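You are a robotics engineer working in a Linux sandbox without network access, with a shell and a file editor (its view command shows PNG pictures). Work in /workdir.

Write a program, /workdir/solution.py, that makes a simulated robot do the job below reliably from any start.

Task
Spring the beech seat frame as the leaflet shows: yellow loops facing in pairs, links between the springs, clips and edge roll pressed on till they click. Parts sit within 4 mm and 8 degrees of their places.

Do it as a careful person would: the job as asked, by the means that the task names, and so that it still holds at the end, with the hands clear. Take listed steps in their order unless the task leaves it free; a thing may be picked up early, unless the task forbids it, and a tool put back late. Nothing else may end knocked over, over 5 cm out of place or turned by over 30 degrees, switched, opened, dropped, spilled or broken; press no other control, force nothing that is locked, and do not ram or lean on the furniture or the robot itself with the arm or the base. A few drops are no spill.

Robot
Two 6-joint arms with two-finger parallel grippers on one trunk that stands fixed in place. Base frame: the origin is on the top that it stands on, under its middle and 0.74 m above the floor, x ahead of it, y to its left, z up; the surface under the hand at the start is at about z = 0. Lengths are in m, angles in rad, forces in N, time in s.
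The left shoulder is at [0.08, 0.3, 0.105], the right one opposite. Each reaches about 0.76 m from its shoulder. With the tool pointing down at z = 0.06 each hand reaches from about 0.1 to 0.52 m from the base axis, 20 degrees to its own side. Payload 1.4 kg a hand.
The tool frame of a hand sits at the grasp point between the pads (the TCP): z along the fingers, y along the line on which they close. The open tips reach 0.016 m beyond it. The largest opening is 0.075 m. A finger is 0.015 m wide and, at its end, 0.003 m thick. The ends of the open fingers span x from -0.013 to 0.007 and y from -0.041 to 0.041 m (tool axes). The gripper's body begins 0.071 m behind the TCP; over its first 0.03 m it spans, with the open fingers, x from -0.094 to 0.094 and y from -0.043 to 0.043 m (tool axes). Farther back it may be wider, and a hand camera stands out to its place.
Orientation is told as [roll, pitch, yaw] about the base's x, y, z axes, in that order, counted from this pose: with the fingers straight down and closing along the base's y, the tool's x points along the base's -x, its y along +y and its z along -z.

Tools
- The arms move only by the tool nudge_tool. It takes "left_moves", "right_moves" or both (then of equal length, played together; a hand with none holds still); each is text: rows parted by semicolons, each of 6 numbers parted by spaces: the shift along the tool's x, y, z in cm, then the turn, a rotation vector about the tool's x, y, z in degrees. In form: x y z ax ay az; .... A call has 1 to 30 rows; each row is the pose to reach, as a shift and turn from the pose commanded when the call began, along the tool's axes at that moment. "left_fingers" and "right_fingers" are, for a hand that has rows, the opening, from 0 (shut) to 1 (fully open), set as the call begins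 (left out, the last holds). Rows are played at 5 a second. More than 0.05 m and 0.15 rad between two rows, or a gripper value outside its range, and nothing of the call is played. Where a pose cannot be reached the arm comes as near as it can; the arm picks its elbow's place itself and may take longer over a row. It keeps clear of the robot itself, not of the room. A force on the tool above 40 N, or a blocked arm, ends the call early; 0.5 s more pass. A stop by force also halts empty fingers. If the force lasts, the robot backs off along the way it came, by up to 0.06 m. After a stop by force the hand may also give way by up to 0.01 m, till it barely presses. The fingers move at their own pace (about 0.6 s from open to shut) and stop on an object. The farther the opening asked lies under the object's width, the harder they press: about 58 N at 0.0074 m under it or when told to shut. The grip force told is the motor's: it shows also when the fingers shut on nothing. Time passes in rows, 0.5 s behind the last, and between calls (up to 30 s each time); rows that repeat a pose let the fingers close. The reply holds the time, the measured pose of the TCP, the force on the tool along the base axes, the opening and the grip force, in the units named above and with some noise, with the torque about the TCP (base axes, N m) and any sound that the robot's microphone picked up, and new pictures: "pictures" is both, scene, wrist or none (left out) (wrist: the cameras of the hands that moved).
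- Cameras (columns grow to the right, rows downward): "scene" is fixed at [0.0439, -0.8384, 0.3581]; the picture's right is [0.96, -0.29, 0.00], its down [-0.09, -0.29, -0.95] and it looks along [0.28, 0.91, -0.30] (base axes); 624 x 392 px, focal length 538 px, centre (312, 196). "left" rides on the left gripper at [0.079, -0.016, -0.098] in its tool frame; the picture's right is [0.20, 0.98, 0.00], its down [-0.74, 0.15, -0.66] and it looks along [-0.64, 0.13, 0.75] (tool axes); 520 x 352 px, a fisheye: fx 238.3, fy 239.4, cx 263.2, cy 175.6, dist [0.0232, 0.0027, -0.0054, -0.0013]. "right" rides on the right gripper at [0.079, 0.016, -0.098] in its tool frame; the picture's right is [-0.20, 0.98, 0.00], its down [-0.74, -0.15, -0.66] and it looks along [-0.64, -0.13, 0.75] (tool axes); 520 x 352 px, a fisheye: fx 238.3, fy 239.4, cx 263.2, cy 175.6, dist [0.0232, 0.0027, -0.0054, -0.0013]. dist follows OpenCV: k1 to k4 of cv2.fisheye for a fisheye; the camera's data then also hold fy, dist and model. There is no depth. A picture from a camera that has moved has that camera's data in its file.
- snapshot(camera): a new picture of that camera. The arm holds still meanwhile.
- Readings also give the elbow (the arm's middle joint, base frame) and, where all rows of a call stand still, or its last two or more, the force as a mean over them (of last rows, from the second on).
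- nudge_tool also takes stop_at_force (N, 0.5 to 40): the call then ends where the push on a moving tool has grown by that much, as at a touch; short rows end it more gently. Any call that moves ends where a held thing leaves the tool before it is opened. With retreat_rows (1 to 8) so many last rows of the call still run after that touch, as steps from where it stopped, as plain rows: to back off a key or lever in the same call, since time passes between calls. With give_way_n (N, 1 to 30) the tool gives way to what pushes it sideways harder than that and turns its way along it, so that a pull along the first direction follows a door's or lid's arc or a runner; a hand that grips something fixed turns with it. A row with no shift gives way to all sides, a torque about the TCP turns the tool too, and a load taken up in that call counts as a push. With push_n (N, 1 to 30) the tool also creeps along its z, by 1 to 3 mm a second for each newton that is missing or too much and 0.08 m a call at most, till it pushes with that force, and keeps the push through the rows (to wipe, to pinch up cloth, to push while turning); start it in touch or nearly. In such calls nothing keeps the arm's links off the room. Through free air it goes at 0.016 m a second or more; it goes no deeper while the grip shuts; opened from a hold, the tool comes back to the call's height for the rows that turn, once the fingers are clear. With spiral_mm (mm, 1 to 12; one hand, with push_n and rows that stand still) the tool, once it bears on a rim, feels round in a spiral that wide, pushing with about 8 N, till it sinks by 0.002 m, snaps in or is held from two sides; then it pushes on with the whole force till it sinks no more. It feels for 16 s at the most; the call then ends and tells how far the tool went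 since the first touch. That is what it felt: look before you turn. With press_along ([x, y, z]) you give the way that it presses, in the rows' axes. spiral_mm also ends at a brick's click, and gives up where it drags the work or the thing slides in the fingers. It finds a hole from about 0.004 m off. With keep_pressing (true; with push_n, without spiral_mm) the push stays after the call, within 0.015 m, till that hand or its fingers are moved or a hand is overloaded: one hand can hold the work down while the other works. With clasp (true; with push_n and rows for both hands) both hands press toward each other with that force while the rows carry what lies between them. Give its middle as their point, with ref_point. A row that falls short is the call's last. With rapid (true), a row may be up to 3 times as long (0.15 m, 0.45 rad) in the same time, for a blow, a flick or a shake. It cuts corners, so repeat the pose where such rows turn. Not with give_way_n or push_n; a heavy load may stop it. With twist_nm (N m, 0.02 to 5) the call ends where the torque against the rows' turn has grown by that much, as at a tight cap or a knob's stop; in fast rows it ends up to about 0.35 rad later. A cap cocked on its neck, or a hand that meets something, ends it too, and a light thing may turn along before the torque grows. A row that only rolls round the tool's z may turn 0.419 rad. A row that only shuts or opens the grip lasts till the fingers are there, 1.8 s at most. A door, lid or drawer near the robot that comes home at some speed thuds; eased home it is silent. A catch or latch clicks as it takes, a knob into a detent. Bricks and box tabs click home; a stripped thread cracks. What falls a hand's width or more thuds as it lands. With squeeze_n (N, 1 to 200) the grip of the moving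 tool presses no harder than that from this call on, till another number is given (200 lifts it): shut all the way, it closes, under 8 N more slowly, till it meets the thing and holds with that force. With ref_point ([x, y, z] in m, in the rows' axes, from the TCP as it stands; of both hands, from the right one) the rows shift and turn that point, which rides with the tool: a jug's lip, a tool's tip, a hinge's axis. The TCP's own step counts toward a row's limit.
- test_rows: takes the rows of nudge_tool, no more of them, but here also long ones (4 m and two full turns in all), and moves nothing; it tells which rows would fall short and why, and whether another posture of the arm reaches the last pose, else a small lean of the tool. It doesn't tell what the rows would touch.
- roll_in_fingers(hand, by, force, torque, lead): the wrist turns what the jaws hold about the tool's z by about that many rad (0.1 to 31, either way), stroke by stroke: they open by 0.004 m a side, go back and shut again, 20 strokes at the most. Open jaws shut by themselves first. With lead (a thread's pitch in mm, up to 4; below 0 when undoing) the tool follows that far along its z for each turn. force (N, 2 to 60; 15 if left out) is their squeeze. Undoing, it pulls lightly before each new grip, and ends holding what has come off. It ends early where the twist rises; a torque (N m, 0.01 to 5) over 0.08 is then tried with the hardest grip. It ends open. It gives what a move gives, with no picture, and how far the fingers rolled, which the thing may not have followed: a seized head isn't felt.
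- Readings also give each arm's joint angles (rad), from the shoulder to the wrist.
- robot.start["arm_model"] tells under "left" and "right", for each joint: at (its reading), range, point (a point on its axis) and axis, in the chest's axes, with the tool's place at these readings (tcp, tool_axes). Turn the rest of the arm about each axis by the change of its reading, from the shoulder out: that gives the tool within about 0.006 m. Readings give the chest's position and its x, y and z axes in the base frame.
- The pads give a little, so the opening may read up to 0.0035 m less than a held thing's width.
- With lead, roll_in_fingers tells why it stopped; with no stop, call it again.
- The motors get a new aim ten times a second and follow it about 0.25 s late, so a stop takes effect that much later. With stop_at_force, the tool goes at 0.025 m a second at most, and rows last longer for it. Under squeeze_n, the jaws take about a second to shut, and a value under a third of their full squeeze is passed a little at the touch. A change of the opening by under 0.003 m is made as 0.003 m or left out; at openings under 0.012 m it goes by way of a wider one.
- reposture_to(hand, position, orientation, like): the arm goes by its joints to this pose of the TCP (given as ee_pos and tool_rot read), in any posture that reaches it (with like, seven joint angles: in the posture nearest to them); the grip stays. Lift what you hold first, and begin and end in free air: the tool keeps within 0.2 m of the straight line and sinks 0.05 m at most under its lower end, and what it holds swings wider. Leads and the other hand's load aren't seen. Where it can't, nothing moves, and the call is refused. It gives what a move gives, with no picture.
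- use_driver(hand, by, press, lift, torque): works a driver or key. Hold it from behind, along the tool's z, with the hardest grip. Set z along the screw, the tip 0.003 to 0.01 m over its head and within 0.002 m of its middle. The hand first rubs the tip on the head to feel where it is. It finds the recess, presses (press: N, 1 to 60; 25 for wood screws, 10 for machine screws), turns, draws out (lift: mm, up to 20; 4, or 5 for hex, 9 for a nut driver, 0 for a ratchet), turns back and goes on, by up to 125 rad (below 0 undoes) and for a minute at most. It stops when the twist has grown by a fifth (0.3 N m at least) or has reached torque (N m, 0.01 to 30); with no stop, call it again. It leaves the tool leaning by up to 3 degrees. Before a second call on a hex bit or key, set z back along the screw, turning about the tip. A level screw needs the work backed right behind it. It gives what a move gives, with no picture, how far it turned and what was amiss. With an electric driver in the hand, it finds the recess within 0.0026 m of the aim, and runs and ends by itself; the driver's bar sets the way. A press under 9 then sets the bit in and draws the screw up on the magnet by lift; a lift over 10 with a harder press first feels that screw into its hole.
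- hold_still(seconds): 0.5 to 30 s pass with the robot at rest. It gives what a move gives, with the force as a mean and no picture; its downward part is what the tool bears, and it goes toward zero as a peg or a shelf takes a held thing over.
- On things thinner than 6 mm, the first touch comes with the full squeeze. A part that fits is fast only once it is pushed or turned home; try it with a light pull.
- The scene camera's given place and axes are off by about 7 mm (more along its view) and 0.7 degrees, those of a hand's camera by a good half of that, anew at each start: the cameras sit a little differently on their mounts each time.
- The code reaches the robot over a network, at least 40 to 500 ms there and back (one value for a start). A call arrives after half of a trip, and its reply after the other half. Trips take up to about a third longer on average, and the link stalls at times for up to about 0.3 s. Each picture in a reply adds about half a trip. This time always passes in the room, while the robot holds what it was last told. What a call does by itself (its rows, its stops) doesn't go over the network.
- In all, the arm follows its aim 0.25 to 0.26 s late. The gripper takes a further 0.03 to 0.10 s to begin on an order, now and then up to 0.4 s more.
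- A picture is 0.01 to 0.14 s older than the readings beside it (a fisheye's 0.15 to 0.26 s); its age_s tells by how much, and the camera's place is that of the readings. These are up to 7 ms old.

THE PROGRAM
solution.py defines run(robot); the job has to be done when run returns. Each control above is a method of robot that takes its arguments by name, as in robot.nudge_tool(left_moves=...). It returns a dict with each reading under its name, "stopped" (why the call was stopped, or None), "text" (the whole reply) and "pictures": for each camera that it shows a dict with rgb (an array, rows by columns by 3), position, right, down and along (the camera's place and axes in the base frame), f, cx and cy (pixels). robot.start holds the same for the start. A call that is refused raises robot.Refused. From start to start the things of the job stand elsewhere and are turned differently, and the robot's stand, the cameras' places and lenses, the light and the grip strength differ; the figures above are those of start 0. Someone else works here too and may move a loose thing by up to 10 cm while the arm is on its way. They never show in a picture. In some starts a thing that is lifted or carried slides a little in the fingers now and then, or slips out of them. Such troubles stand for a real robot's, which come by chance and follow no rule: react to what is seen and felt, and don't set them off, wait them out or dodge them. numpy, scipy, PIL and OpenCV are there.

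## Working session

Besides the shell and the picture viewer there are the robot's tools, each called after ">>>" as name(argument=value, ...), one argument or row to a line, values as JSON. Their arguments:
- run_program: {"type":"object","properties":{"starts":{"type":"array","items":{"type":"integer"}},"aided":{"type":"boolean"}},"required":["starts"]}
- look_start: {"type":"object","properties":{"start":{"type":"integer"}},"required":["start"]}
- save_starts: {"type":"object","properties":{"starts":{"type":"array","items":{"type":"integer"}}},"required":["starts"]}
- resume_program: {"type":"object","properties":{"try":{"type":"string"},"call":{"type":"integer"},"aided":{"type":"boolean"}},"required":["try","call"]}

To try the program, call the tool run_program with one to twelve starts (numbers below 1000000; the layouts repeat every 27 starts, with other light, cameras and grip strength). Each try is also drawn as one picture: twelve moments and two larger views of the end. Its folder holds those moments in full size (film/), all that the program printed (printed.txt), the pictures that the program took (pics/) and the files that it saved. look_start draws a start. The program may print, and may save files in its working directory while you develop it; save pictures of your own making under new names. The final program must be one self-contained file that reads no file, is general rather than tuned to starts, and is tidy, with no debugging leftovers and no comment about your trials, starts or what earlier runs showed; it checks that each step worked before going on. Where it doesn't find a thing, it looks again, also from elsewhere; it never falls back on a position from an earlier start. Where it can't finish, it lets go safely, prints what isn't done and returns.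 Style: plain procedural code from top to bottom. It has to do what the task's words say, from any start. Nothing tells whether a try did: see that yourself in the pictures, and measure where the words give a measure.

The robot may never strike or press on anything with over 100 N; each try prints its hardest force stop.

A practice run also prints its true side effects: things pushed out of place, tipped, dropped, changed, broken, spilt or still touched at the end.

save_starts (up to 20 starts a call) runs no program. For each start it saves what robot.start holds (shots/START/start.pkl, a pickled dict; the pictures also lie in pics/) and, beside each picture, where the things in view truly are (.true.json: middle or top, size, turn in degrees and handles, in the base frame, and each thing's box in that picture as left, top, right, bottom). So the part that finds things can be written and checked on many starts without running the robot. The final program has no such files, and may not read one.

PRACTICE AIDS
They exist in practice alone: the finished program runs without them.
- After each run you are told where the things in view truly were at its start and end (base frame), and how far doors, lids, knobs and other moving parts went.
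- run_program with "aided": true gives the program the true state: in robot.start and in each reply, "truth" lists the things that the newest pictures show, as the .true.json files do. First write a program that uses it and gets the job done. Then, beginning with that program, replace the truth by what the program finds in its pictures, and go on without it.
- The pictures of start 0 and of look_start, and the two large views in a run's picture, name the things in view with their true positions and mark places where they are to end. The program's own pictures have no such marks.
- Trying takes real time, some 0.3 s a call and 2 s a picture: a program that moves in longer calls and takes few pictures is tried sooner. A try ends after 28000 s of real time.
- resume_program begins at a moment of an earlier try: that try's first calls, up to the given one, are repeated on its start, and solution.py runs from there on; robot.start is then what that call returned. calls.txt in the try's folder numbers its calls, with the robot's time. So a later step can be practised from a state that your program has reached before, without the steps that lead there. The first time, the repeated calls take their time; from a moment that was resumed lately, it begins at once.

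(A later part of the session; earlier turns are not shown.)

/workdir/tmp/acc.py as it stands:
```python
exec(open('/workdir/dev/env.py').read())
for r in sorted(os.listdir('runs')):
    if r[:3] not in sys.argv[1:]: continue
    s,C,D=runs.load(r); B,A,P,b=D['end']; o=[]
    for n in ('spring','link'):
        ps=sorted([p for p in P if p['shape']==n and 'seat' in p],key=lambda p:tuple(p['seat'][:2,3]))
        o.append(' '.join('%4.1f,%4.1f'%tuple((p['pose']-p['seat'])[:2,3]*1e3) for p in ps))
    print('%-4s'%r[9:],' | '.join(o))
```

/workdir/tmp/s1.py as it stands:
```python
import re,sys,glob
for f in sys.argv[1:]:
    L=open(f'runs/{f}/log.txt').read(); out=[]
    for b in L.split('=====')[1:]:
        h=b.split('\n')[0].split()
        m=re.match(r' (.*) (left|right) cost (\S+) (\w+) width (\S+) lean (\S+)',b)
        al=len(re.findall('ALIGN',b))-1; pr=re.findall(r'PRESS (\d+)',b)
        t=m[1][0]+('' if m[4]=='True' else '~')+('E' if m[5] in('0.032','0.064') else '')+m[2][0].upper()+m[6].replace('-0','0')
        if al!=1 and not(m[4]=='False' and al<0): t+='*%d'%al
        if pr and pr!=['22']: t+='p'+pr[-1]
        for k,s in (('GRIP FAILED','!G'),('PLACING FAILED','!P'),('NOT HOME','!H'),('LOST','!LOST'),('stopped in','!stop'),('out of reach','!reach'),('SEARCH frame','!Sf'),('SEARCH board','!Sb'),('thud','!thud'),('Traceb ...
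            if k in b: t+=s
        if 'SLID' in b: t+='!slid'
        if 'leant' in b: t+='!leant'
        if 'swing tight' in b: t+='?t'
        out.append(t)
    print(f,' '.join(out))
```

>>> run_program(
  starts=[142,145,148,149,150,152,154,155,159,160,163,167],
)

```text
start 142: the program ran to its end; ended at 1067 s after 396 calls; force stops 0; side effects: none; picture: runs/046_start142/film.png
truly, at the start (base frame, m): beech seat frame middle [0.367, 0.252, 0.022], turned -93.0 degrees; zigzag spring middle [0.209, 0.589, 0.01], turned 5.0 degrees; zigzag spring middle [0.319, 0.564, 0.01], turned -20.0 degrees; zigzag spring middle [0.432, 0.594, 0.01], turned 2.0 degrees; zigzag spring middle [0.6, 0.654, 0.01], turned 14.0 degrees; spring link middle [0.359, -0.099, 0.01], turned -75.0 degrees; spring link middle [0.531, -0.188, 0.01], turned -94.0 degrees; spring link middle [0.563, -0.05, 0.01], turned 132.0 degrees; spring link middle [0.427, -0.223, 0.01], turned -48.0 degrees; spring clip middle [0.18, -0.079, 0.019], turned -64.0 degrees; spring clip middle [0.2, -0.121, 0.019], turned -64.0 degrees; spring clip middle [0.22, -0.162, 0.019], turned -64.0 degrees; spring clip middle [0.24, -0.203, 0.019], turned -64.0 degrees; spring clip middle [0.231, -0.055, 0.019], turned -64.0 degrees; spring clip middle [0.251, -0.096, 0.019], turned -64.0 degrees; spring clip middle [0.271, -0.138, 0.019], turned -64.0 degrees
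truly, at the end (base frame, m): beech seat frame middle [0.367, 0.252, 0.022], turned -93.0 degrees; zigzag spring middle [0.382, 0.345, 0.038], turned -94.0 degrees; zigzag spring middle [0.374, 0.221, 0.038], turned -94.0 degrees; zigzag spring middle [0.379, 0.283, 0.038], turned 86.0 degrees; zigzag spring middle [0.371, 0.16, 0.038], turned 86.0 degrees; spring link middle [0.382, 0.314, 0.048], turned 86.0 degrees; spring link middle [0.372, 0.19, 0.048], turned -93.0 degrees; spring link middle [0.352, 0.254, 0.048], turned 86.0 degrees; spring link middle [0.401, 0.251, 0.048], turned 87.0 degrees; spring clip middle [0.493, 0.338, 0.031], turned 86.0 degrees; spring clip middle [0.489, 0.276, 0.031], turned 86.0 degrees; spring clip middle [0.273, 0.351, 0.031], turned 86.0 degrees; spring clip middle [0.261, 0.166, 0.031], turned -94.0 degrees; spring clip middle [0.485, 0.214, 0.031], turned -94.0 degrees; spring clip middle [0.269, 0.289, 0.031], turned 87.0 degrees; spring clip middle [0.265, 0.228, 0.031], turned -93.0 degrees

start 145: the program ran to its end; ended at 996 s after 383 calls; force stops 0; side effects: none; picture: runs/046_start145/film.png
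truly, at the start (base frame, m): beech seat frame middle [0.384, 0.225, 0.022], turned -85.0 degrees; zigzag spring middle [0.146, 0.545, 0.01], turned 29.0 degrees; zigzag spring middle [0.301, 0.598, 0.01], turned -2.0 degrees; zigzag spring middle [0.395, 0.576, 0.01], turned 11.0 degrees; zigzag spring middle [0.545, 0.567, 0.01], turned 163.0 degrees; spring link middle [0.416, -0.053, 0.01], turned -107.0 degrees; spring link middle [0.444, -0.195, 0.01], turned -68.0 degrees; spring link middle [0.526, -0.047, 0.01], turned -112.0 degrees; spring link middle [0.606, -0.175, 0.01], turned -65.0 degrees; spring clip middle [0.258, -0.094, 0.019], turned -80.0 degrees; spring clip middle [0.266, -0.14, 0.019], turned -80.0 degrees; spring clip middle [0.274, -0.185, 0.019], turned -80.0 degrees; spring clip middle [0.281, -0.23, 0.019], turned -80.0 degrees; spring clip middle [0.313, -0.085, 0.019], turned -80.0 degrees; spring clip middle [0.321, -0.13, 0.019], turned -80.0 degrees; spring clip middle [0.329, -0.176, 0.019], turned -80.0 degrees
truly, at the end (base frame, m): beech seat frame middle [0.384, 0.225, 0.022], turned -85.0 degrees; zigzag spring middle [0.387, 0.318, 0.038], turned -85.0 degrees; zigzag spring middle [0.397, 0.195, 0.038], turned -85.0 degrees; zigzag spring middle [0.391, 0.257, 0.038], turned 95.0 degrees; zigzag spring middle [0.402, 0.133, 0.038], turned 95.0 degrees; spring link middle [0.389, 0.288, 0.048], turned -84.0 degrees; spring link middle [0.419, 0.229, 0.048], turned 95.0 degrees; spring link middle [0.4, 0.163, 0.048], turned -85.0 degrees; spring link middle [0.371, 0.224, 0.048], turned 95.0 degrees; spring clip middle [0.496, 0.329, 0.031], turned -85.0 degrees; spring clip middle [0.282, 0.247, 0.031], turned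 95.0 degrees; spring clip middle [0.507, 0.205, 0.031], turned -85.0 degrees; spring clip middle [0.287, 0.186, 0.031], turned -85.0 degrees; spring clip middle [0.501, 0.267, 0.031], turned -85.0 degrees; spring clip middle [0.276, 0.309, 0.031], turned 95.0 degrees; spring clip middle [0.512, 0.143, 0.031], turned -85.0 degrees

start 148: the program ran to its end; ended at 1200 s after 466 calls; force stops 0; side effects: none; picture: runs/046_start148/film.png
truly, at the start (base frame, m): beech seat frame middle [0.39, 0.144, 0.022], turned -87.0 degrees; zigzag spring middle [0.243, 0.443, 0.01], turned -11.0 degrees; zigzag spring middle [0.347, 0.491, 0.01], turned 5.0 degrees; zigzag spring middle [0.425, 0.509, 0.01], turned 1.0 degrees; zigzag spring middle [0.51, 0.475, 0.01], turned -5.0 degrees; spring link middle [0.413, -0.193, 0.01], turned -86.0 degrees; spring link middle [0.551, -0.275, 0.01], turned -107.0 degrees; spring link middle [0.591, -0.144, 0.01], turned -117.0 degrees; spring link middle [0.459, -0.329, 0.01], turned 88.0 degrees; spring clip middle [0.3, -0.201, 0.019], turned -97.0 degrees; spring clip middle [0.294, -0.246, 0.019], turned -97.0 degrees; spring clip middle [0.289, -0.292, 0.019], turned -97.0 degrees; spring clip middle [0.283, -0.338, 0.019], turned -97.0 degrees; spring clip middle [0.356, -0.207, 0.019], turned -97.0 degrees; spring clip middle [0.35, -0.253, 0.019], turned -97.0 degrees; spring clip middle [0.345, -0.299, 0.019], turned -97.0 degrees
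truly, at the end (base frame, m): beech seat frame middle [0.39, 0.144, 0.022], turned -87.0 degrees; zigzag spring middle [0.394, 0.237, 0.038], turned -87.0 degrees; zigzag spring middle [0.398, 0.174, 0.038], turned 93.0 degrees; zigzag spring middle [0.402, 0.114, 0.038], turned -86.0 degrees; zigzag spring middle [0.405, 0.052, 0.038], turned 93.0 degrees; spring link middle [0.404, 0.084, 0.048], turned -87.0 degrees; spring link middle [0.424, 0.146, 0.048], turned -86.0 degrees; spring link middle [0.397, 0.205, 0.048], turned 93.0 degrees; spring link middle [0.374, 0.143, 0.048], turned -86.0 degrees; spring clip middle [0.512, 0.12, 0.031], turned -87.0 degrees; spring clip middle [0.508, 0.182, 0.031], turned -87.0 degrees; spring clip middle [0.284, 0.231, 0.031], turned -87.0 degrees; spring clip middle [0.504, 0.244, 0.031], turned -87.0 degrees; spring clip middle [0.516, 0.059, 0.031], turned -87.0 degrees; spring clip middle [0.292, 0.107, 0.031], turned -86.0 degrees; spring clip middle [0.288, 0.169, 0.031], turned 94.0 degrees

start 149: the program ran to its end; ended at 1118 s after 413 calls; force stops 0; side effects: none; picture: runs/046_start149/film.png
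truly, at the start (base frame, m): beech seat frame middle [0.395, 0.076, 0.022], turned -97.0 degrees; zigzag spring middle [0.165, 0.319, 0.01], turned -4.0 degrees; zigzag spring middle [0.274, 0.443, 0.01], turned -14.0 degrees; zigzag spring middle [0.408, 0.411, 0.01], turned 5.0 degrees; zigzag spring middle [0.508, 0.434, 0.01], turned -1.0 degrees; spring link middle [0.41, -0.24, 0.01], turned 18.0 degrees; spring link middle [0.529, -0.362, 0.01], turned -94.0 degrees; spring link middle [0.529, -0.234, 0.01], turned -72.0 degrees; spring link middle [0.629, -0.317, 0.01], turned -103.0 degrees; spring clip middle [0.267, -0.256, 0.019], turned -88.0 degrees; spring clip middle [0.269, -0.302, 0.019], turned -88.0 degrees; spring clip middle [0.27, -0.348, 0.019], turned -88.0 degrees; spring clip middle [0.272, -0.394, 0.019], turned -88.0 degrees; spring clip middle [0.323, -0.254, 0.019], turned -88.0 degrees; spring clip middle [0.325, -0.3, 0.019], turned -88.0 degrees; spring clip middle [0.326, -0.346, 0.019], turned -88.0 degrees
truly, at the end (base frame, m): beech seat frame middle [0.395, 0.076, 0.022], turned -97.0 degrees; zigzag spring middle [0.394, -0.017, 0.038], turned 83.0 degrees; zigzag spring middle [0.414, 0.166, 0.038], turned -97.0 degrees; zigzag spring middle [0.401, 0.045, 0.038], turned -96.0 degrees; zigzag spring middle [0.408, 0.104, 0.038], turned 83.0 degrees; spring link middle [0.412, 0.135, 0.048], turned 83.0 degrees; spring link middle [0.38, 0.078, 0.048], turned 83.0 degrees; spring link middle [0.397, 0.014, 0.048], turned 84.0 degrees; spring link middle [0.43, 0.071, 0.048], turned -97.0 degrees; spring clip middle [0.299, 0.118, 0.031], turned 83.0 degrees; spring clip middle [0.292, 0.057, 0.031], turned -97.0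 degrees; spring clip middle [0.525, 0.154, 0.031], turned -97.0 degrees; spring clip middle [0.284, -0.005, 0.031], turned -97.0 degrees; spring clip middle [0.518, 0.092, 0.031], turned -97.0 degrees; spring clip middle [0.51, 0.031, 0.031], turned -97.0 degrees; spring clip middle [0.306, 0.18, 0.031], turned 83.0 degrees

start 150: the program ran to its end; ended at 1008 s after 406 calls; force stops 0; side effects: none; picture: runs/046_start150/film.png
truly, at the start (base frame, m): beech seat frame middle [0.304, 0.156, 0.022], turned 5.0 degrees; zigzag spring middle [0.163, 0.454, 0.01], turned 6.0 degrees; zigzag spring middle [0.288, 0.489, 0.01], turned -6.0 degrees; zigzag spring middle [0.394, 0.46, 0.01], turned -6.0 degrees; zigzag spring middle [0.515, 0.47, 0.01], turned -27.0 degrees; spring link middle [0.428, -0.199, 0.01], turned -34.0 degrees; spring link middle [0.414, -0.287, 0.01], turned -129.0 degrees; spring link middle [0.506, -0.079, 0.01], turned -91.0 degrees; spring link middle [0.498, -0.188, 0.01], turned -75.0 degrees; spring clip middle [0.275, -0.186, 0.019], turned -110.0 degrees; spring clip middle [0.26, -0.229, 0.019], turned -110.0 degrees; spring clip middle [0.244, -0.272, 0.019], turned -110.0 degrees; spring clip middle [0.228, -0.315, 0.019], turned -110.0 degrees; spring clip middle [0.328, -0.205, 0.019], turned -110.0 degrees; spring clip middle [0.312, -0.248, 0.019], turned -110.0 degrees; spring clip middle [0.297, -0.291, 0.019], turned -110.0 degrees
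truly, at the end (base frame, m): beech seat frame middle [0.304, 0.156, 0.022], turned 5.0 degrees; zigzag spring middle [0.211, 0.158, 0.038], turned 5.0 degrees; zigzag spring middle [0.273, 0.164, 0.038], turned -175.0 degrees; zigzag spring middle [0.334, 0.169, 0.038], turned 5.0 degrees; zigzag spring middle [0.395, 0.175, 0.038], turned -175.0 degrees; spring link middle [0.305, 0.142, 0.048], turned 5.0 degrees; spring link middle [0.242, 0.162, 0.048], turned 5.0 degrees; spring link middle [0.301, 0.191, 0.048], turned -176.0 degrees; spring link middle [0.364, 0.171, 0.048], turned -175.0 degrees; spring clip middle [0.262, 0.273, 0.031], turned -175.0 degrees; spring clip middle [0.386, 0.284, 0.031], turned 5.0 degrees; spring clip middle [0.406, 0.065, 0.031], turned -175.0 degrees; spring clip middle [0.201, 0.268, 0.031], turned -175.0 degrees; spring clip middle [0.324, 0.279, 0.031], turned -175.0 degrees; spring clip middle [0.22, 0.048, 0.031], turned 5.0 degrees; spring clip middle [0.282, 0.054, 0.031], turned 5.0 degrees

start 152: the program ran to its end; ended at 1161 s after 435 calls; force stops 0; side effects: none; picture: runs/046_start152/film.png
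truly, at the start (base frame, m): beech seat frame middle [0.335, 0.223, 0.022], turned -170.0 degrees; zigzag spring middle [0.246, 0.531, 0.01], turned -15.0 degrees; zigzag spring middle [0.355, 0.576, 0.01], turned 1.0 degrees; zigzag spring middle [0.419, 0.565, 0.01], turned 0.0 degrees; zigzag spring middle [0.493, 0.561, 0.01], turned -1.0 degrees; spring link middle [0.392, -0.07, 0.01], turned 107.0 degrees; spring link middle [0.409, -0.203, 0.01], turned -99.0 degrees; spring link middle [0.549, -0.106, 0.01], turned -65.0 degrees; spring link middle [0.481, -0.198, 0.01], turned -90.0 degrees; spring clip middle [0.127, -0.068, 0.019], turned -65.0 degrees; spring clip middle [0.147, -0.11, 0.019], turned -65.0 degrees; spring clip middle [0.167, -0.151, 0.019], turned -65.0 degrees; spring clip middle [0.186, -0.193, 0.019], turned -65.0 degrees; spring clip middle [0.178, -0.044, 0.019], turned -65.0 degrees; spring clip middle [0.198, -0.086, 0.019], turned -65.0 degrees; spring clip middle [0.217, -0.127, 0.019], turned -65.0 degrees
truly, at the end (base frame, m): beech seat frame middle [0.335, 0.223, 0.022], turned -170.0 degrees; zigzag spring middle [0.308, 0.207, 0.038], turned -169.0 degrees; zigzag spring middle [0.426, 0.229, 0.038], turned -170.0 degrees; zigzag spring middle [0.363, 0.216, 0.038], turned 10.0 degrees; zigzag spring middle [0.245, 0.198, 0.038], turned 10.0 degrees; spring link middle [0.394, 0.223, 0.048], turned -168.0 degrees; spring link middle [0.277, 0.203, 0.048], turned 8.0 degrees; spring link middle [0.342, 0.189, 0.048], turned 10.0 degrees; spring link middle [0.332, 0.237, 0.048], turned -169.0 degrees; spring clip middle [0.226, 0.306, 0.031], turned -170.0 degrees; spring clip middle [0.409, 0.338, 0.031],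 turned 10.0 degrees; spring clip middle [0.447, 0.12, 0.031], turned 10.0 degrees; spring clip middle [0.386, 0.11, 0.031], turned 10.0 degrees; spring clip middle [0.348, 0.327, 0.031], turned 10.0 degrees; spring clip middle [0.287, 0.316, 0.031], turned 10.0 degrees; spring clip middle [0.264, 0.088, 0.031], turned 10.0 degrees

start 154: the program ran to its end; ended at 1046 s after 396 calls; force stops 0; side effects: none; picture: runs/046_start154/film.png
truly, at the start (base frame, m): beech seat frame middle [0.397, 0.236, 0.022], turned -92.0 degrees; zigzag spring middle [0.188, 0.496, 0.01], turned 3.0 degrees; zigzag spring middle [0.329, 0.547, 0.01], turned -175.0 degrees; zigzag spring middle [0.403, 0.575, 0.01], turned -1.0 degrees; zigzag spring middle [0.516, 0.563, 0.01], turned -1.0 degrees; spring link middle [0.377, -0.111, 0.01], turned -95.0 degrees; spring link middle [0.446, -0.175, 0.01], turned -92.0 degrees; spring link middle [0.553, -0.106, 0.01], turned -79.0 degrees; spring link middle [0.421, -0.257, 0.01], turned 150.0 degrees; spring clip middle [0.217, -0.101, 0.019], turned -83.0 degrees; spring clip middle [0.222, -0.147, 0.019], turned -83.0 degrees; spring clip middle [0.228, -0.192, 0.019], turned -83.0 degrees; spring clip middle [0.233, -0.238, 0.019], turned -83.0 degrees; spring clip middle [0.273, -0.094, 0.019], turned -83.0 degrees; spring clip middle [0.278, -0.14, 0.019], turned -83.0 degrees; spring clip middle [0.284, -0.186, 0.019], turned -83.0 degrees
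truly, at the end (base frame, m): beech seat frame middle [0.397, 0.236, 0.022], turned -92.0 degrees; zigzag spring middle [0.411, 0.328, 0.038], turned -92.0 degrees; zigzag spring middle [0.407, 0.205, 0.038], turned -92.0 degrees; zigzag spring middle [0.404, 0.145, 0.038], turned 88.0 degrees; zigzag spring middle [0.409, 0.266, 0.038], turned 88.0 degrees; spring link middle [0.41, 0.297, 0.048], turned 89.0 degrees; spring link middle [0.404, 0.174, 0.048], turned -93.0 degrees; spring link middle [0.432, 0.235, 0.048], turned -92.0 degrees; spring link middle [0.383, 0.237, 0.048], turned -92.0 degrees; spring clip middle [0.518, 0.263, 0.031], turned -92.0 degrees; spring clip middle [0.516, 0.201, 0.031], turned -92.0 degrees; spring clip middle [0.298, 0.27, 0.031], turned -92.0 degrees; spring clip middle [0.514, 0.139, 0.031], turned -92.0 degrees; spring clip middle [0.521, 0.325, 0.031], turned -92.0 degrees; spring clip middle [0.296, 0.208, 0.031], turned 88.0 degrees; spring clip middle [0.3, 0.332, 0.031], turned 88.0 degrees

start 155: the program ran to its end; ended at 1138 s after 394 calls; force stops 0; side effects: none; picture: runs/046_start155/film.png
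truly, at the start (base frame, m): beech seat frame middle [0.331, 0.212, 0.022], turned -173.0 degrees; zigzag spring middle [0.101, 0.529, 0.01], turned 7.0 degrees; zigzag spring middle [0.248, 0.561, 0.01], turned 27.0 degrees; zigzag spring middle [0.374, 0.6, 0.01], turned 1.0 degrees; zigzag spring middle [0.46, 0.585, 0.01], turned 8.0 degrees; spring link middle [0.353, -0.092, 0.01], turned -98.0 degrees; spring link middle [0.515, -0.133, 0.01], turned 72.0 degrees; spring link middle [0.424, -0.071, 0.01], turned 133.0 degrees; spring link middle [0.44, -0.232, 0.01], turned -112.0 degrees; spring clip middle [0.16, -0.071, 0.019], turned -72.0 degrees; spring clip middle [0.174, -0.115, 0.019], turned -72.0 degrees; spring clip middle [0.188, -0.159, 0.019], turned -72.0 degrees; spring clip middle [0.202, -0.203, 0.019], turned -72.0 degrees; spring clip middle [0.213, -0.054, 0.019], turned -72.0 degrees; spring clip middle [0.227, -0.098, 0.019], turned -72.0 degrees; spring clip middle [0.241, -0.142, 0.019], turned -72.0 degrees
truly, at the end (base frame, m): beech seat frame middle [0.33, 0.212, 0.022], turned -173.0 degrees; zigzag spring middle [0.301, 0.198, 0.038], turned -173.0 degrees; zigzag spring middle [0.424, 0.213, 0.038], turned -174.0 degrees; zigzag spring middle [0.239, 0.191, 0.038], turned 7.0 degrees; zigzag spring middle [0.362, 0.206, 0.038], turned 6.0 degrees; spring link middle [0.393, 0.21, 0.048], turned 6.0 degrees; spring link middle [0.328, 0.226, 0.048], turned -174.0 degrees; spring link middle [0.271, 0.195, 0.048], turned -174.0 degrees; spring link middle [0.334, 0.178, 0.048], turned -173.0 degrees; spring clip middle [0.35, 0.315, 0.031], turned -173.0 degrees; spring clip middle [0.411, 0.322, 0.031], turned -173.0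 degrees; spring clip middle [0.226, 0.301, 0.031], turned -174.0 degrees; spring clip middle [0.437, 0.103, 0.031], turned 6.0 degrees; spring clip middle [0.288, 0.308, 0.031], turned -173.0 degrees; spring clip middle [0.375, 0.096, 0.031], turned 7.0 degrees; spring clip middle [0.313, 0.089, 0.031], turned 7.0 degrees

start 159: the program ran to its end; ended at 1057 s after 409 calls; force stops 0; side effects: none; picture: runs/046_start159/film.png
truly, at the start (base frame, m): beech seat frame middle [0.348, 0.24, 0.022], turned -90.0 degrees; zigzag spring middle [0.178, 0.573, 0.01], turned 0.0 degrees; zigzag spring middle [0.265, 0.59, 0.01], turned -5.0 degrees; zigzag spring middle [0.396, 0.553, 0.01], turned -20.0 degrees; zigzag spring middle [0.508, 0.605, 0.01], turned -1.0 degrees; spring link middle [0.373, -0.067, 0.01], turned -102.0 degrees; spring link middle [0.423, -0.194, 0.01], turned -61.0 degrees; spring link middle [0.522, -0.032, 0.01], turned -94.0 degrees; spring link middle [0.542, -0.2, 0.01], turned -109.0 degrees; spring clip middle [0.194, -0.104, 0.019], turned -79.0 degrees; spring clip middle [0.203, -0.149, 0.019], turned -79.0 degrees; spring clip middle [0.212, -0.194, 0.019], turned -79.0 degrees; spring clip middle [0.22, -0.239, 0.019], turned -79.0 degrees; spring clip middle [0.249, -0.093, 0.019], turned -79.0 degrees; spring clip middle [0.258, -0.138, 0.019], turned -79.0 degrees; spring clip middle [0.267, -0.183, 0.019], turned -79.0 degrees
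truly, at the end (base frame, m): beech seat frame middle [0.348, 0.24, 0.022], turned -90.0 degrees; zigzag spring middle [0.357, 0.332, 0.038], turned -90.0 degrees; zigzag spring middle [0.358, 0.21, 0.038], turned -90.0 degrees; zigzag spring middle [0.358, 0.148, 0.038], turned 90.0 degrees; zigzag spring middle [0.357, 0.269, 0.038], turned 91.0 degrees; spring link middle [0.357, 0.301, 0.048], turned -91.0 degrees; spring link middle [0.382, 0.24, 0.048], turned 90.0 degrees; spring link middle [0.334, 0.241, 0.048], turned -90.0 degrees; spring link middle [0.358, 0.179, 0.048], turned -90.0 degrees; spring clip middle [0.468, 0.334, 0.031], turned -90.0 degrees; spring clip middle [0.247, 0.209, 0.031], turned 90.0 degrees; spring clip middle [0.468, 0.272, 0.031], turned -90.0 degrees; spring clip middle [0.468, 0.21, 0.031], turned -90.0 degrees; spring clip middle [0.247, 0.333, 0.031], turned 90.0 degrees; spring clip middle [0.247, 0.271, 0.031], turned 90.0 degrees; spring clip middle [0.247, 0.147, 0.031], turned 90.0 degrees

start 160: the program ran to its end; ended at 1217 s after 459 calls; force stops 0; side effects: none; picture: runs/046_start160/film.png
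truly, at the start (base frame, m): beech seat frame middle [0.416, 0.112, 0.022], turned -85.0 degrees; zigzag spring middle [0.262, 0.439, 0.01], turned 5.0 degrees; zigzag spring middle [0.353, 0.42, 0.01], turned 1.0 degrees; zigzag spring middle [0.431, 0.439, 0.01], turned -2.0 degrees; zigzag spring middle [0.549, 0.439, 0.01], turned 4.0 degrees; spring link middle [0.433, -0.222, 0.01], turned -80.0 degrees; spring link middle [0.413, -0.342, 0.01], turned -113.0 degrees; spring link middle [0.591, -0.218, 0.01], turned -93.0 degrees; spring link middle [0.526, -0.254, 0.01], turned 75.0 degrees; spring clip middle [0.262, -0.241, 0.019], turned -83.0 degrees; spring clip middle [0.268, -0.286, 0.019], turned -83.0 degrees; spring clip middle [0.273, -0.332, 0.019], turned -83.0 degrees; spring clip middle [0.278, -0.378, 0.019], turned -83.0 degrees; spring clip middle [0.318, -0.234, 0.019], turned -83.0 degrees; spring clip middle [0.323, -0.28, 0.019], turned -83.0 degrees; spring clip middle [0.329, -0.326, 0.019], turned -83.0 degrees
truly, at the end (base frame, m): beech seat frame middle [0.416, 0.112, 0.022], turned -85.0 degrees; zigzag spring middle [0.429, 0.081, 0.038], turned -85.0 degrees; zigzag spring middle [0.418, 0.205, 0.038], turned -85.0 degrees; zigzag spring middle [0.423, 0.143, 0.038], turned 95.0 degrees; zigzag spring middle [0.434, 0.02, 0.038], turned 95.0 degrees; spring link middle [0.421, 0.174, 0.048], turned -85.0 degrees; spring link middle [0.431, 0.05, 0.048], turned -85.0 degrees; spring link middle [0.45, 0.115, 0.048], turned -85.0 degrees; spring link middle [0.402, 0.109, 0.048], turned 95.0 degrees; spring clip middle [0.533, 0.153, 0.031], turned -86.0 degrees; spring clip middle [0.528, 0.215, 0.031], turned -85.0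 degrees; spring clip middle [0.308, 0.197, 0.031], turned 94.0 degrees; spring clip middle [0.543, 0.029, 0.031], turned -85.0 degrees; spring clip middle [0.538, 0.091, 0.031], turned -85.0 degrees; spring clip middle [0.324, 0.011, 0.031], turned -85.0 degrees; spring clip middle [0.319, 0.073, 0.031], turned -85.0 degrees

start 163: the program ran to its end; ended at 1163 s after 424 calls; force stops 0; side effects: none; picture: runs/046_start163/film.png
truly, at the start (base frame, m): beech seat frame middle [0.319, 0.194, 0.022], turned 0.0 degrees; zigzag spring middle [0.142, 0.558, 0.01], turned -28.0 degrees; zigzag spring middle [0.318, 0.569, 0.01], turned -30.0 degrees; zigzag spring middle [0.435, 0.607, 0.01], turned 0.0 degrees; zigzag spring middle [0.557, 0.591, 0.01], turned -5.0 degrees; spring link middle [0.427, -0.071, 0.01], turned 103.0 degrees; spring link middle [0.443, -0.211, 0.01], turned -123.0 degrees; spring link middle [0.566, -0.114, 0.01], turned 27.0 degrees; spring link middle [0.489, -0.097, 0.01], turned -86.0 degrees; spring clip middle [0.209, -0.061, 0.019], turned -79.0 degrees; spring clip middle [0.218, -0.106, 0.019], turned -79.0 degrees; spring clip middle [0.227, -0.151, 0.019], turned -79.0 degrees; spring clip middle [0.236, -0.196, 0.019], turned -79.0 degrees; spring clip middle [0.264, -0.05, 0.019], turned -79.0 degrees; spring clip middle [0.273, -0.095, 0.019], turned -79.0 degrees; spring clip middle [0.282, -0.14, 0.019], turned -79.0 degrees
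truly, at the end (base frame, m): beech seat frame middle [0.319, 0.194, 0.022], turned 0.0 degrees; zigzag spring middle [0.226, 0.204, 0.038], turned -1.0 degrees; zigzag spring middle [0.35, 0.203, 0.038], turned 0.0 degrees; zigzag spring middle [0.412, 0.204, 0.038], turned 179.0 degrees; zigzag spring middle [0.289, 0.204, 0.038], turned 180.0 degrees; spring link middle [0.38, 0.204, 0.048], turned 180.0 degrees; spring link middle [0.257, 0.205, 0.048], turned 180.0 degrees; spring link middle [0.319, 0.229, 0.048], turned 179.0 degrees; spring link middle [0.32, 0.18, 0.048], turned 180.0 degrees; spring clip middle [0.412, 0.314, 0.031], turned 180.0 degrees; spring clip middle [0.226, 0.315, 0.031], turned 179.0 degrees; spring clip middle [0.287, 0.094, 0.031], turned 0.0 degrees; spring clip middle [0.411, 0.093, 0.031], turned 179.0 degrees; spring clip middle [0.35, 0.314, 0.031], turned 179.0 degrees; spring clip middle [0.288, 0.314, 0.031], turned 180.0 degrees; spring clip middle [0.349, 0.094, 0.031], turned 0.0 degrees

start 167: the program ran to its end; ended at 1035 s after 397 calls; force stops 0; side effects: none; picture: runs/046_start167/film.png
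truly, at the start (base frame, m): beech seat frame middle [0.396, 0.119, 0.022], turned -95.0 degrees; zigzag spring middle [0.163, 0.387, 0.01], turned 178.0 degrees; zigzag spring middle [0.325, 0.493, 0.01], turned -17.0 degrees; zigzag spring middle [0.419, 0.465, 0.01], turned 0.0 degrees; zigzag spring middle [0.519, 0.465, 0.01], turned 10.0 degrees; spring link middle [0.45, -0.188, 0.01], turned -77.0 degrees; spring link middle [0.437, -0.274, 0.01], turned -94.0 degrees; spring link middle [0.507, -0.198, 0.01], turned -78.0 degrees; spring link middle [0.578, -0.213, 0.01], turned 3.0 degrees; spring clip middle [0.307, -0.161, 0.019], turned -128.0 degrees; spring clip middle [0.279, -0.197, 0.019], turned -128.0 degrees; spring clip middle [0.25, -0.233, 0.019], turned -128.0 degrees; spring clip middle [0.222, -0.269, 0.019], turned -128.0 degrees; spring clip middle [0.351, -0.196, 0.019], turned -128.0 degrees; spring clip middle [0.323, -0.232, 0.019], turned -128.0 degrees; spring clip middle [0.294, -0.268, 0.019], turned -128.0 degrees
truly, at the end (base frame, m): beech seat frame middle [0.396, 0.118, 0.022], turned -95.0 degrees; zigzag spring middle [0.398, 0.025, 0.038], turned 85.0 degrees; zigzag spring middle [0.403, 0.086, 0.038], turned -94.0 degrees; zigzag spring middle [0.412, 0.21, 0.038], turned -95.0 degrees; zigzag spring middle [0.408, 0.147, 0.038], turned 85.0 degrees; spring link middle [0.401, 0.055, 0.048], turned 85.0 degrees; spring link middle [0.41, 0.178, 0.048], turned 87.0 degrees; spring link middle [0.381, 0.118, 0.048], turned -94.0 degrees; spring link middle [0.431, 0.115, 0.048], turned 85.0 degrees; spring clip middle [0.518, 0.14, 0.031], turned -94.0 degrees; spring clip middle [0.523, 0.202, 0.031], turned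 -95.0 degrees; spring clip middle [0.299, 0.157, 0.031], turned 85.0 degrees; spring clip middle [0.304, 0.219, 0.031], turned -95.0 degrees; spring clip middle [0.289, 0.034, 0.031], turned -95.0 degrees; spring clip middle [0.294, 0.096, 0.031], turned 85.0 degrees; spring clip middle [0.508, 0.016, 0.031], turned -95.0 degrees
```

```bash
cd /workdir; rm -rf tmp/src_v11; cp -r src tmp/src_v11; python3 tmp/s1.py $(ls runs | grep ^046) | sed 's/?t//g'; for r in runs/046*; do echo -n "${r:14} $(grep -o snap $r/log.txt | wc -l) $(grep -o -w pop $r/log.txt | wc -l); "; done; echo; python3 tmp/acc.py 046 | grep -E "^152|^160"; grep -E "CENTRE|=====|relocate" runs/046_start152/log.txt | head -20 | sed -E 's/ +/ /g' | cut -c1-120
```

```text
046_start142 sL0 sL0 s~L45 sL0 sL15 cEL25 cER20 cEL15 cEL15 cL10 cL0 cL10 cL10 lR40 lL15 l~ER30 lL5 l~R0 lL10 eL0
046_start145 sL0 sL0 sL35 sL5 cEL30 cER30 cEL25 cL-10 cR25 cL-5 cL15 cL10 lR45 lL-10!slid l~ER30 lL0 l~R5 lL-5 eL10
046_start148 sL10 sL0 s~L15 sL10 sL-5 c~R15 cL15 c~R15 cL25 c~R15 cL15 c~R15 cL5 cEL30*2 cER25*3 cR20 cR15*2 l~R35!G l~R35 lL0 lR30 lR45 lR35 eL15
046_start149 sL15 sL5 sL-40*6!P sL20 sL10 c~R0 cL20 c~R0 cL20 cR35 cER25 cR25 cR-10*2 cR10 cR0 lR35*2 lR15 lER30 lR20*2 eR10
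046_start150 sL0 sL0 s~L15 sL0 s~L0 sL0 c~ER5 cL-10 cEL35 cL40 cL30 cER20 cR15*2 cR5 cR5*2 l~R0 lL5 lR-10 lR-25 lR25 eR5
046_start152 s~L5 sL10 sL0 sL20 sL10 cEL20*2 cEL15*2 cR20 cL-5 cL0 cR10*3 cL0 cL0 l~R0 lL15 lL20 l~R5 lL10 lER40*6!P!slid lER40 eL10
046_start154 sL0 sL0 sL20 sL5 cEL30*2 cEL25 cEL20 cL15 cL-5 cR-10 cL15 cL15 lR40 lL20 l~R0 lL15 l~ER20!G l~R-20 lL15 eL10*2
046_start155 s~L0 sL0 sL0 sL10 sL5 cEL20 cL-15 cR15*2 cR10 cL0 cL0 cL0 cL0 lL15 lL10 l~R15 lL5 l~R0 lL5 eL0p29
046_start159 sL0 sL0 sL25*2 sL0*2 cEL30 cEL25 cEL20*2 cL-5 cL-5*2 cR-10 cL10 cL-5 lR35 lL15 lL-30*-1!G lL-30*-1!G lR45*3 lL40*-1!G l~R0 lL15 eL0*-1!G eL5
046_start160 sL10 sL5 s~L20 sL15 sL0 c~R10 cL30!P cL35*3 c~R10 cL15 c~R10 cL25 cEL35 cER35*3 cR25 cR15 cR10 l~R0 lL10 lR30 l~ER25!G l~ER20 lL15 lR35 eR15p29
046_start163 sL0 sL0 s~L35 sL0 s~L15 sL5 cL-10*2 cR20 cR15 cR10 cL-5 cL-5 cL5 cL0 l~R5 lL15 lL20 l~R25 lL15 lR-30 e~L10 eL0p29
046_start167 sL5 sL0 s~L-15 sL10*4!slid sL10!slid cL35 cL35!reach cR30!reach cL30 cR-15*2 cL20 cR-5*2 cR5 l~R0 lL5 lR20 lR35 lR25 eR15p29
142 9 0; 145 9 0; 148 9 0; 149 9 0; 150 9 0; 152 9 0; 154 9 0; 155 9 0; 159 9 0; 160 9 0; 163 9 0; 167 9 0; 
152  -0.3,-0.0 -0.5, 0.4 -0.5, 0.1 -0.8,-0.5 |  3.0, 0.5  0.2, 0.7 -1.5, 0.8 -1.7, 0.7
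160  -0.9,-0.5 -0.1,-1.4  0.8,-0.3 -0.1,-0.9 |  0.2,-0.3  2.3,-0.3  1.2, 0.4  2.0,-0.5
[43] ===== spring left cost 2.8 False width 0.0285 lean 5 at [-0. 0.] [0.373 0.57 0.002] [-0.093 0. ] 
[54] ===== spring left cost 0.2 True width 0.0285 lean 10 at [ 0. -0.] [0.206 0.652 2.654] [-0.093 0. ] 
[66] CENTRE [ 1. -0.4 -0.1]
[69] relocate 0.99 189 [ 0.5 0.2 -0.3 1.6 -6.1 -0.8]
[69] ===== spring left cost 0.5 True width 0.0285 lean -0 at [ 0. -0.] [ 0.263 0.527 -0.275] [0.031 0. ] 
[82] CENTRE [-0.2 0.2 -0.1]
[85] relocate 0.98 187 [ 0.3 0.1 -0.3 1.7 -5.1 -2.3]
[89] relocate 0.88 172 [-0.4 -0. -0.1 6.7 7.4 2.2]
[89] relocate 0.87 101 [-1.1 0.3 -0.9 7.2 -4.5 -1.4]
[89] ===== spring left cost 0.7 True width 0.0285 lean 20 at [-0. 0.] [ 0.512 0.552 -0.039] [0.093 0. ] 
[98] CENTRE [-1.3 -0.4 -0.4]
[99] CENTRE [-0.6 -0.4 0.2]
[102] relocate 0.97 194 [ -0.1 0.5 0.2 1.1 -14.9 1.4]
[102] ===== spring left cost 0.4 True width 0.0285 lean 10 at [-0. 0.] [ 0.438 0.557 -0.029] [-0.031 0. ] 
[113] CENTRE [-0.6 0.4 -0.2]
[116] relocate 0.96 192 [-0.2 -0.2 -0.1 -1.5 -3.6 -3. ]
[120] relocate 0.89 174 [-0. 0. 0. -0.2 -2.1 -1.1]
[120] relocate 0.92 109 [-0.3 0.3 -0.4 2.1 0.6 -0. ]
[120] relocate 0.88 176 [-0.1 0.1 -0.4 -7.9 19.1 -4.2]
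[120] relocate 0.98 89 [ 0.1 -0. -0.4 -3.3 9.5 6.7]
```

```bash
cd /workdir && ls && wc -l src/*.py && cat final.sh build.sh
```

```text
__pycache__
build.sh
dev
final.sh
pics
runs
shots
solution.py
src
start0
tmp
  124 src/a_geom.py
  149 src/b_shapes.py
  243 src/c_sight.py
   78 src/d_calib.py
  100 src/e_plan.py
  197 src/f_move.py
  375 src/g_world.py
  165 src/h_handle.py
  227 src/z_main.py
 1658 total
#!/bin/sh
# final build: no dev lines
cd /workdir; cat src/*.py | grep -v '# dev$' > ${1:-solution.py}; python3 -m py_compile ${1:-solution.py}
#!/bin/sh
# dev build; arguments are extra dev snippets put before the recorder
cd /workdir; cat src/*.py "$@" dev/rec.py > solution.py; python3 -m py_compile solution.py
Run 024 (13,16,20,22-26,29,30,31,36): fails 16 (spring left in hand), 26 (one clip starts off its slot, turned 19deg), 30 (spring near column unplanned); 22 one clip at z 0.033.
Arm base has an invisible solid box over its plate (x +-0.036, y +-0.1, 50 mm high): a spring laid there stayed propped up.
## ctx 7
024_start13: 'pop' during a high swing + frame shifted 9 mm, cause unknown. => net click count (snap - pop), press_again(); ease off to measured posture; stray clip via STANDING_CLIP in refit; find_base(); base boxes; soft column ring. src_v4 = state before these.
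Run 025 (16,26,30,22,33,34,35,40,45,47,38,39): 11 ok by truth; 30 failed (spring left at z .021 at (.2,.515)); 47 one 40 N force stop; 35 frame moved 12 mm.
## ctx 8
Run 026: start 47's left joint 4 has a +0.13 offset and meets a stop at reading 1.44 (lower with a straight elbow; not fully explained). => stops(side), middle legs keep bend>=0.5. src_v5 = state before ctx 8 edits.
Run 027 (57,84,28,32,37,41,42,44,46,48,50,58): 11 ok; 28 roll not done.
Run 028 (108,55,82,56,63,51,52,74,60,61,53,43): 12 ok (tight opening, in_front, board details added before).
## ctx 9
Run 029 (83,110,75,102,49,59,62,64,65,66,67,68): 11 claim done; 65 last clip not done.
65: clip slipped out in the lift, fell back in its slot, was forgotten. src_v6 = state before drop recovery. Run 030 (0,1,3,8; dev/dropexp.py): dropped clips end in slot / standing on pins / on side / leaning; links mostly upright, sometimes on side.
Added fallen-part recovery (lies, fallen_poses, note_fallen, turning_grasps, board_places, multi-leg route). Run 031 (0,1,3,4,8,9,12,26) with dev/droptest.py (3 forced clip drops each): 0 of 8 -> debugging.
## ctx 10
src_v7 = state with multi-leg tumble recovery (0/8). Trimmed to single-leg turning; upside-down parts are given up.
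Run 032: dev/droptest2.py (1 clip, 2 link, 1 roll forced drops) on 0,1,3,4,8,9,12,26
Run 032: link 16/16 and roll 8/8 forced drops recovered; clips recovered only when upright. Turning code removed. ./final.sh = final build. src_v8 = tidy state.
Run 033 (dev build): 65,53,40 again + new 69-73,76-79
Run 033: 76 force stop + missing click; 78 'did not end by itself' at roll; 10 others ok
78: OOM kill in the sandbox (12 procs x ~330 MB) while dumping calls.pkl -> keep memory low
```

```bash
cd /workdir && python3 tmp/s1.py $(ls runs | grep ^046)
```

```text
046_start142 sL0 sL0 s~L45 sL0 sL15?t cEL25?t cER20?t cEL15?t cEL15 cL10 cL0 cL10 cL10?t lR40 lL15?t l~ER30?t lL5?t l~R0?t lL10?t eL0
046_start145 sL0 sL0 sL35 sL5?t cEL30?t cER30?t cEL25?t cL-10 cR25?t cL-5?t cL15 cL10?t lR45 lL-10!slid?t l~ER30?t lL0?t l~R5?t lL-5?t eL10
046_start148 sL10 sL0 s~L15 sL10 sL-5 c~R15 cL15 c~R15 cL25 c~R15 cL15 c~R15 cL5 cEL30*2 cER25*3 cR20 cR15*2 l~R35!G l~R35 lL0 lR30 lR45 lR35 eL15
046_start149 sL15 sL5 sL-40*6!P sL20 sL10 c~R0 cL20 c~R0 cL20 cR35 cER25 cR25 cR-10*2 cR10 cR0 lR35*2 lR15 lER30 lR20*2 eR10
046_start150 sL0 sL0 s~L15 sL0 s~L0 sL0 c~ER5 cL-10 cEL35 cL40 cL30 cER20 cR15*2 cR5 cR5*2 l~R0 lL5 lR-10 lR-25 lR25 eR5
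046_start152 s~L5 sL10 sL0 sL20 sL10?t cEL20*2?t cEL15*2 cR20?t cL-5?t cL0 cR10*3?t cL0?t cL0?t l~R0 lL15?t lL20 l~R5?t lL10?t lER40*6!P!slid?t lER40?t eL10
046_start154 sL0 sL0 sL20 sL5?t cEL30*2?t cEL25 cEL20 cL15 cL-5 cR-10?t cL15?t cL15?t lR40 lL20?t l~R0?t lL15?t l~ER20!G?t l~R-20 lL15?t eL10*2?t
046_start155 s~L0 sL0 sL0 sL10 sL5?t cEL20?t cL-15 cR15*2?t cR10 cL0?t cL0 cL0 cL0?t lL15?t lL10 l~R15?t lL5?t l~R0?t lL5?t eL0p29
046_start159 sL0 sL0 sL25*2 sL0*2?t cEL30?t cEL25 cEL20*2 cL-5 cL-5*2 cR-10?t cL10?t cL-5?t lR35 lL15?t lL-30*-1!G lL-30*-1!G lR45*3?t lL40*-1!G?t l~R0?t lL15?t eL0*-1!G eL5
046_start160 sL10 sL5 s~L20 sL15 sL0 c~R10 cL30!P cL35*3 c~R10 cL15 c~R10 cL25 cEL35 cER35*3 cR25 cR15 cR10 l~R0 lL10 lR30 l~ER25!G l~ER20 lL15 lR35 eR15p29
046_start163 sL0 sL0 s~L35 sL0 s~L15 sL5?t cL-10*2?t cR20?t cR15 cR10 cL-5?t cL-5 cL5 cL0 l~R5 lL15?t lL20 l~R25?t lL15?t lR-30?t e~L10 eL0p29
046_start167 sL5 sL0 s~L-15 sL10*4!slid sL10!slid cL35 cL35!reach cR30!reach cL30 cR-15*2 cL20 cR-5*2 cR5 l~R0 lL5 lR20 lR35 lR25 eR15p29
```

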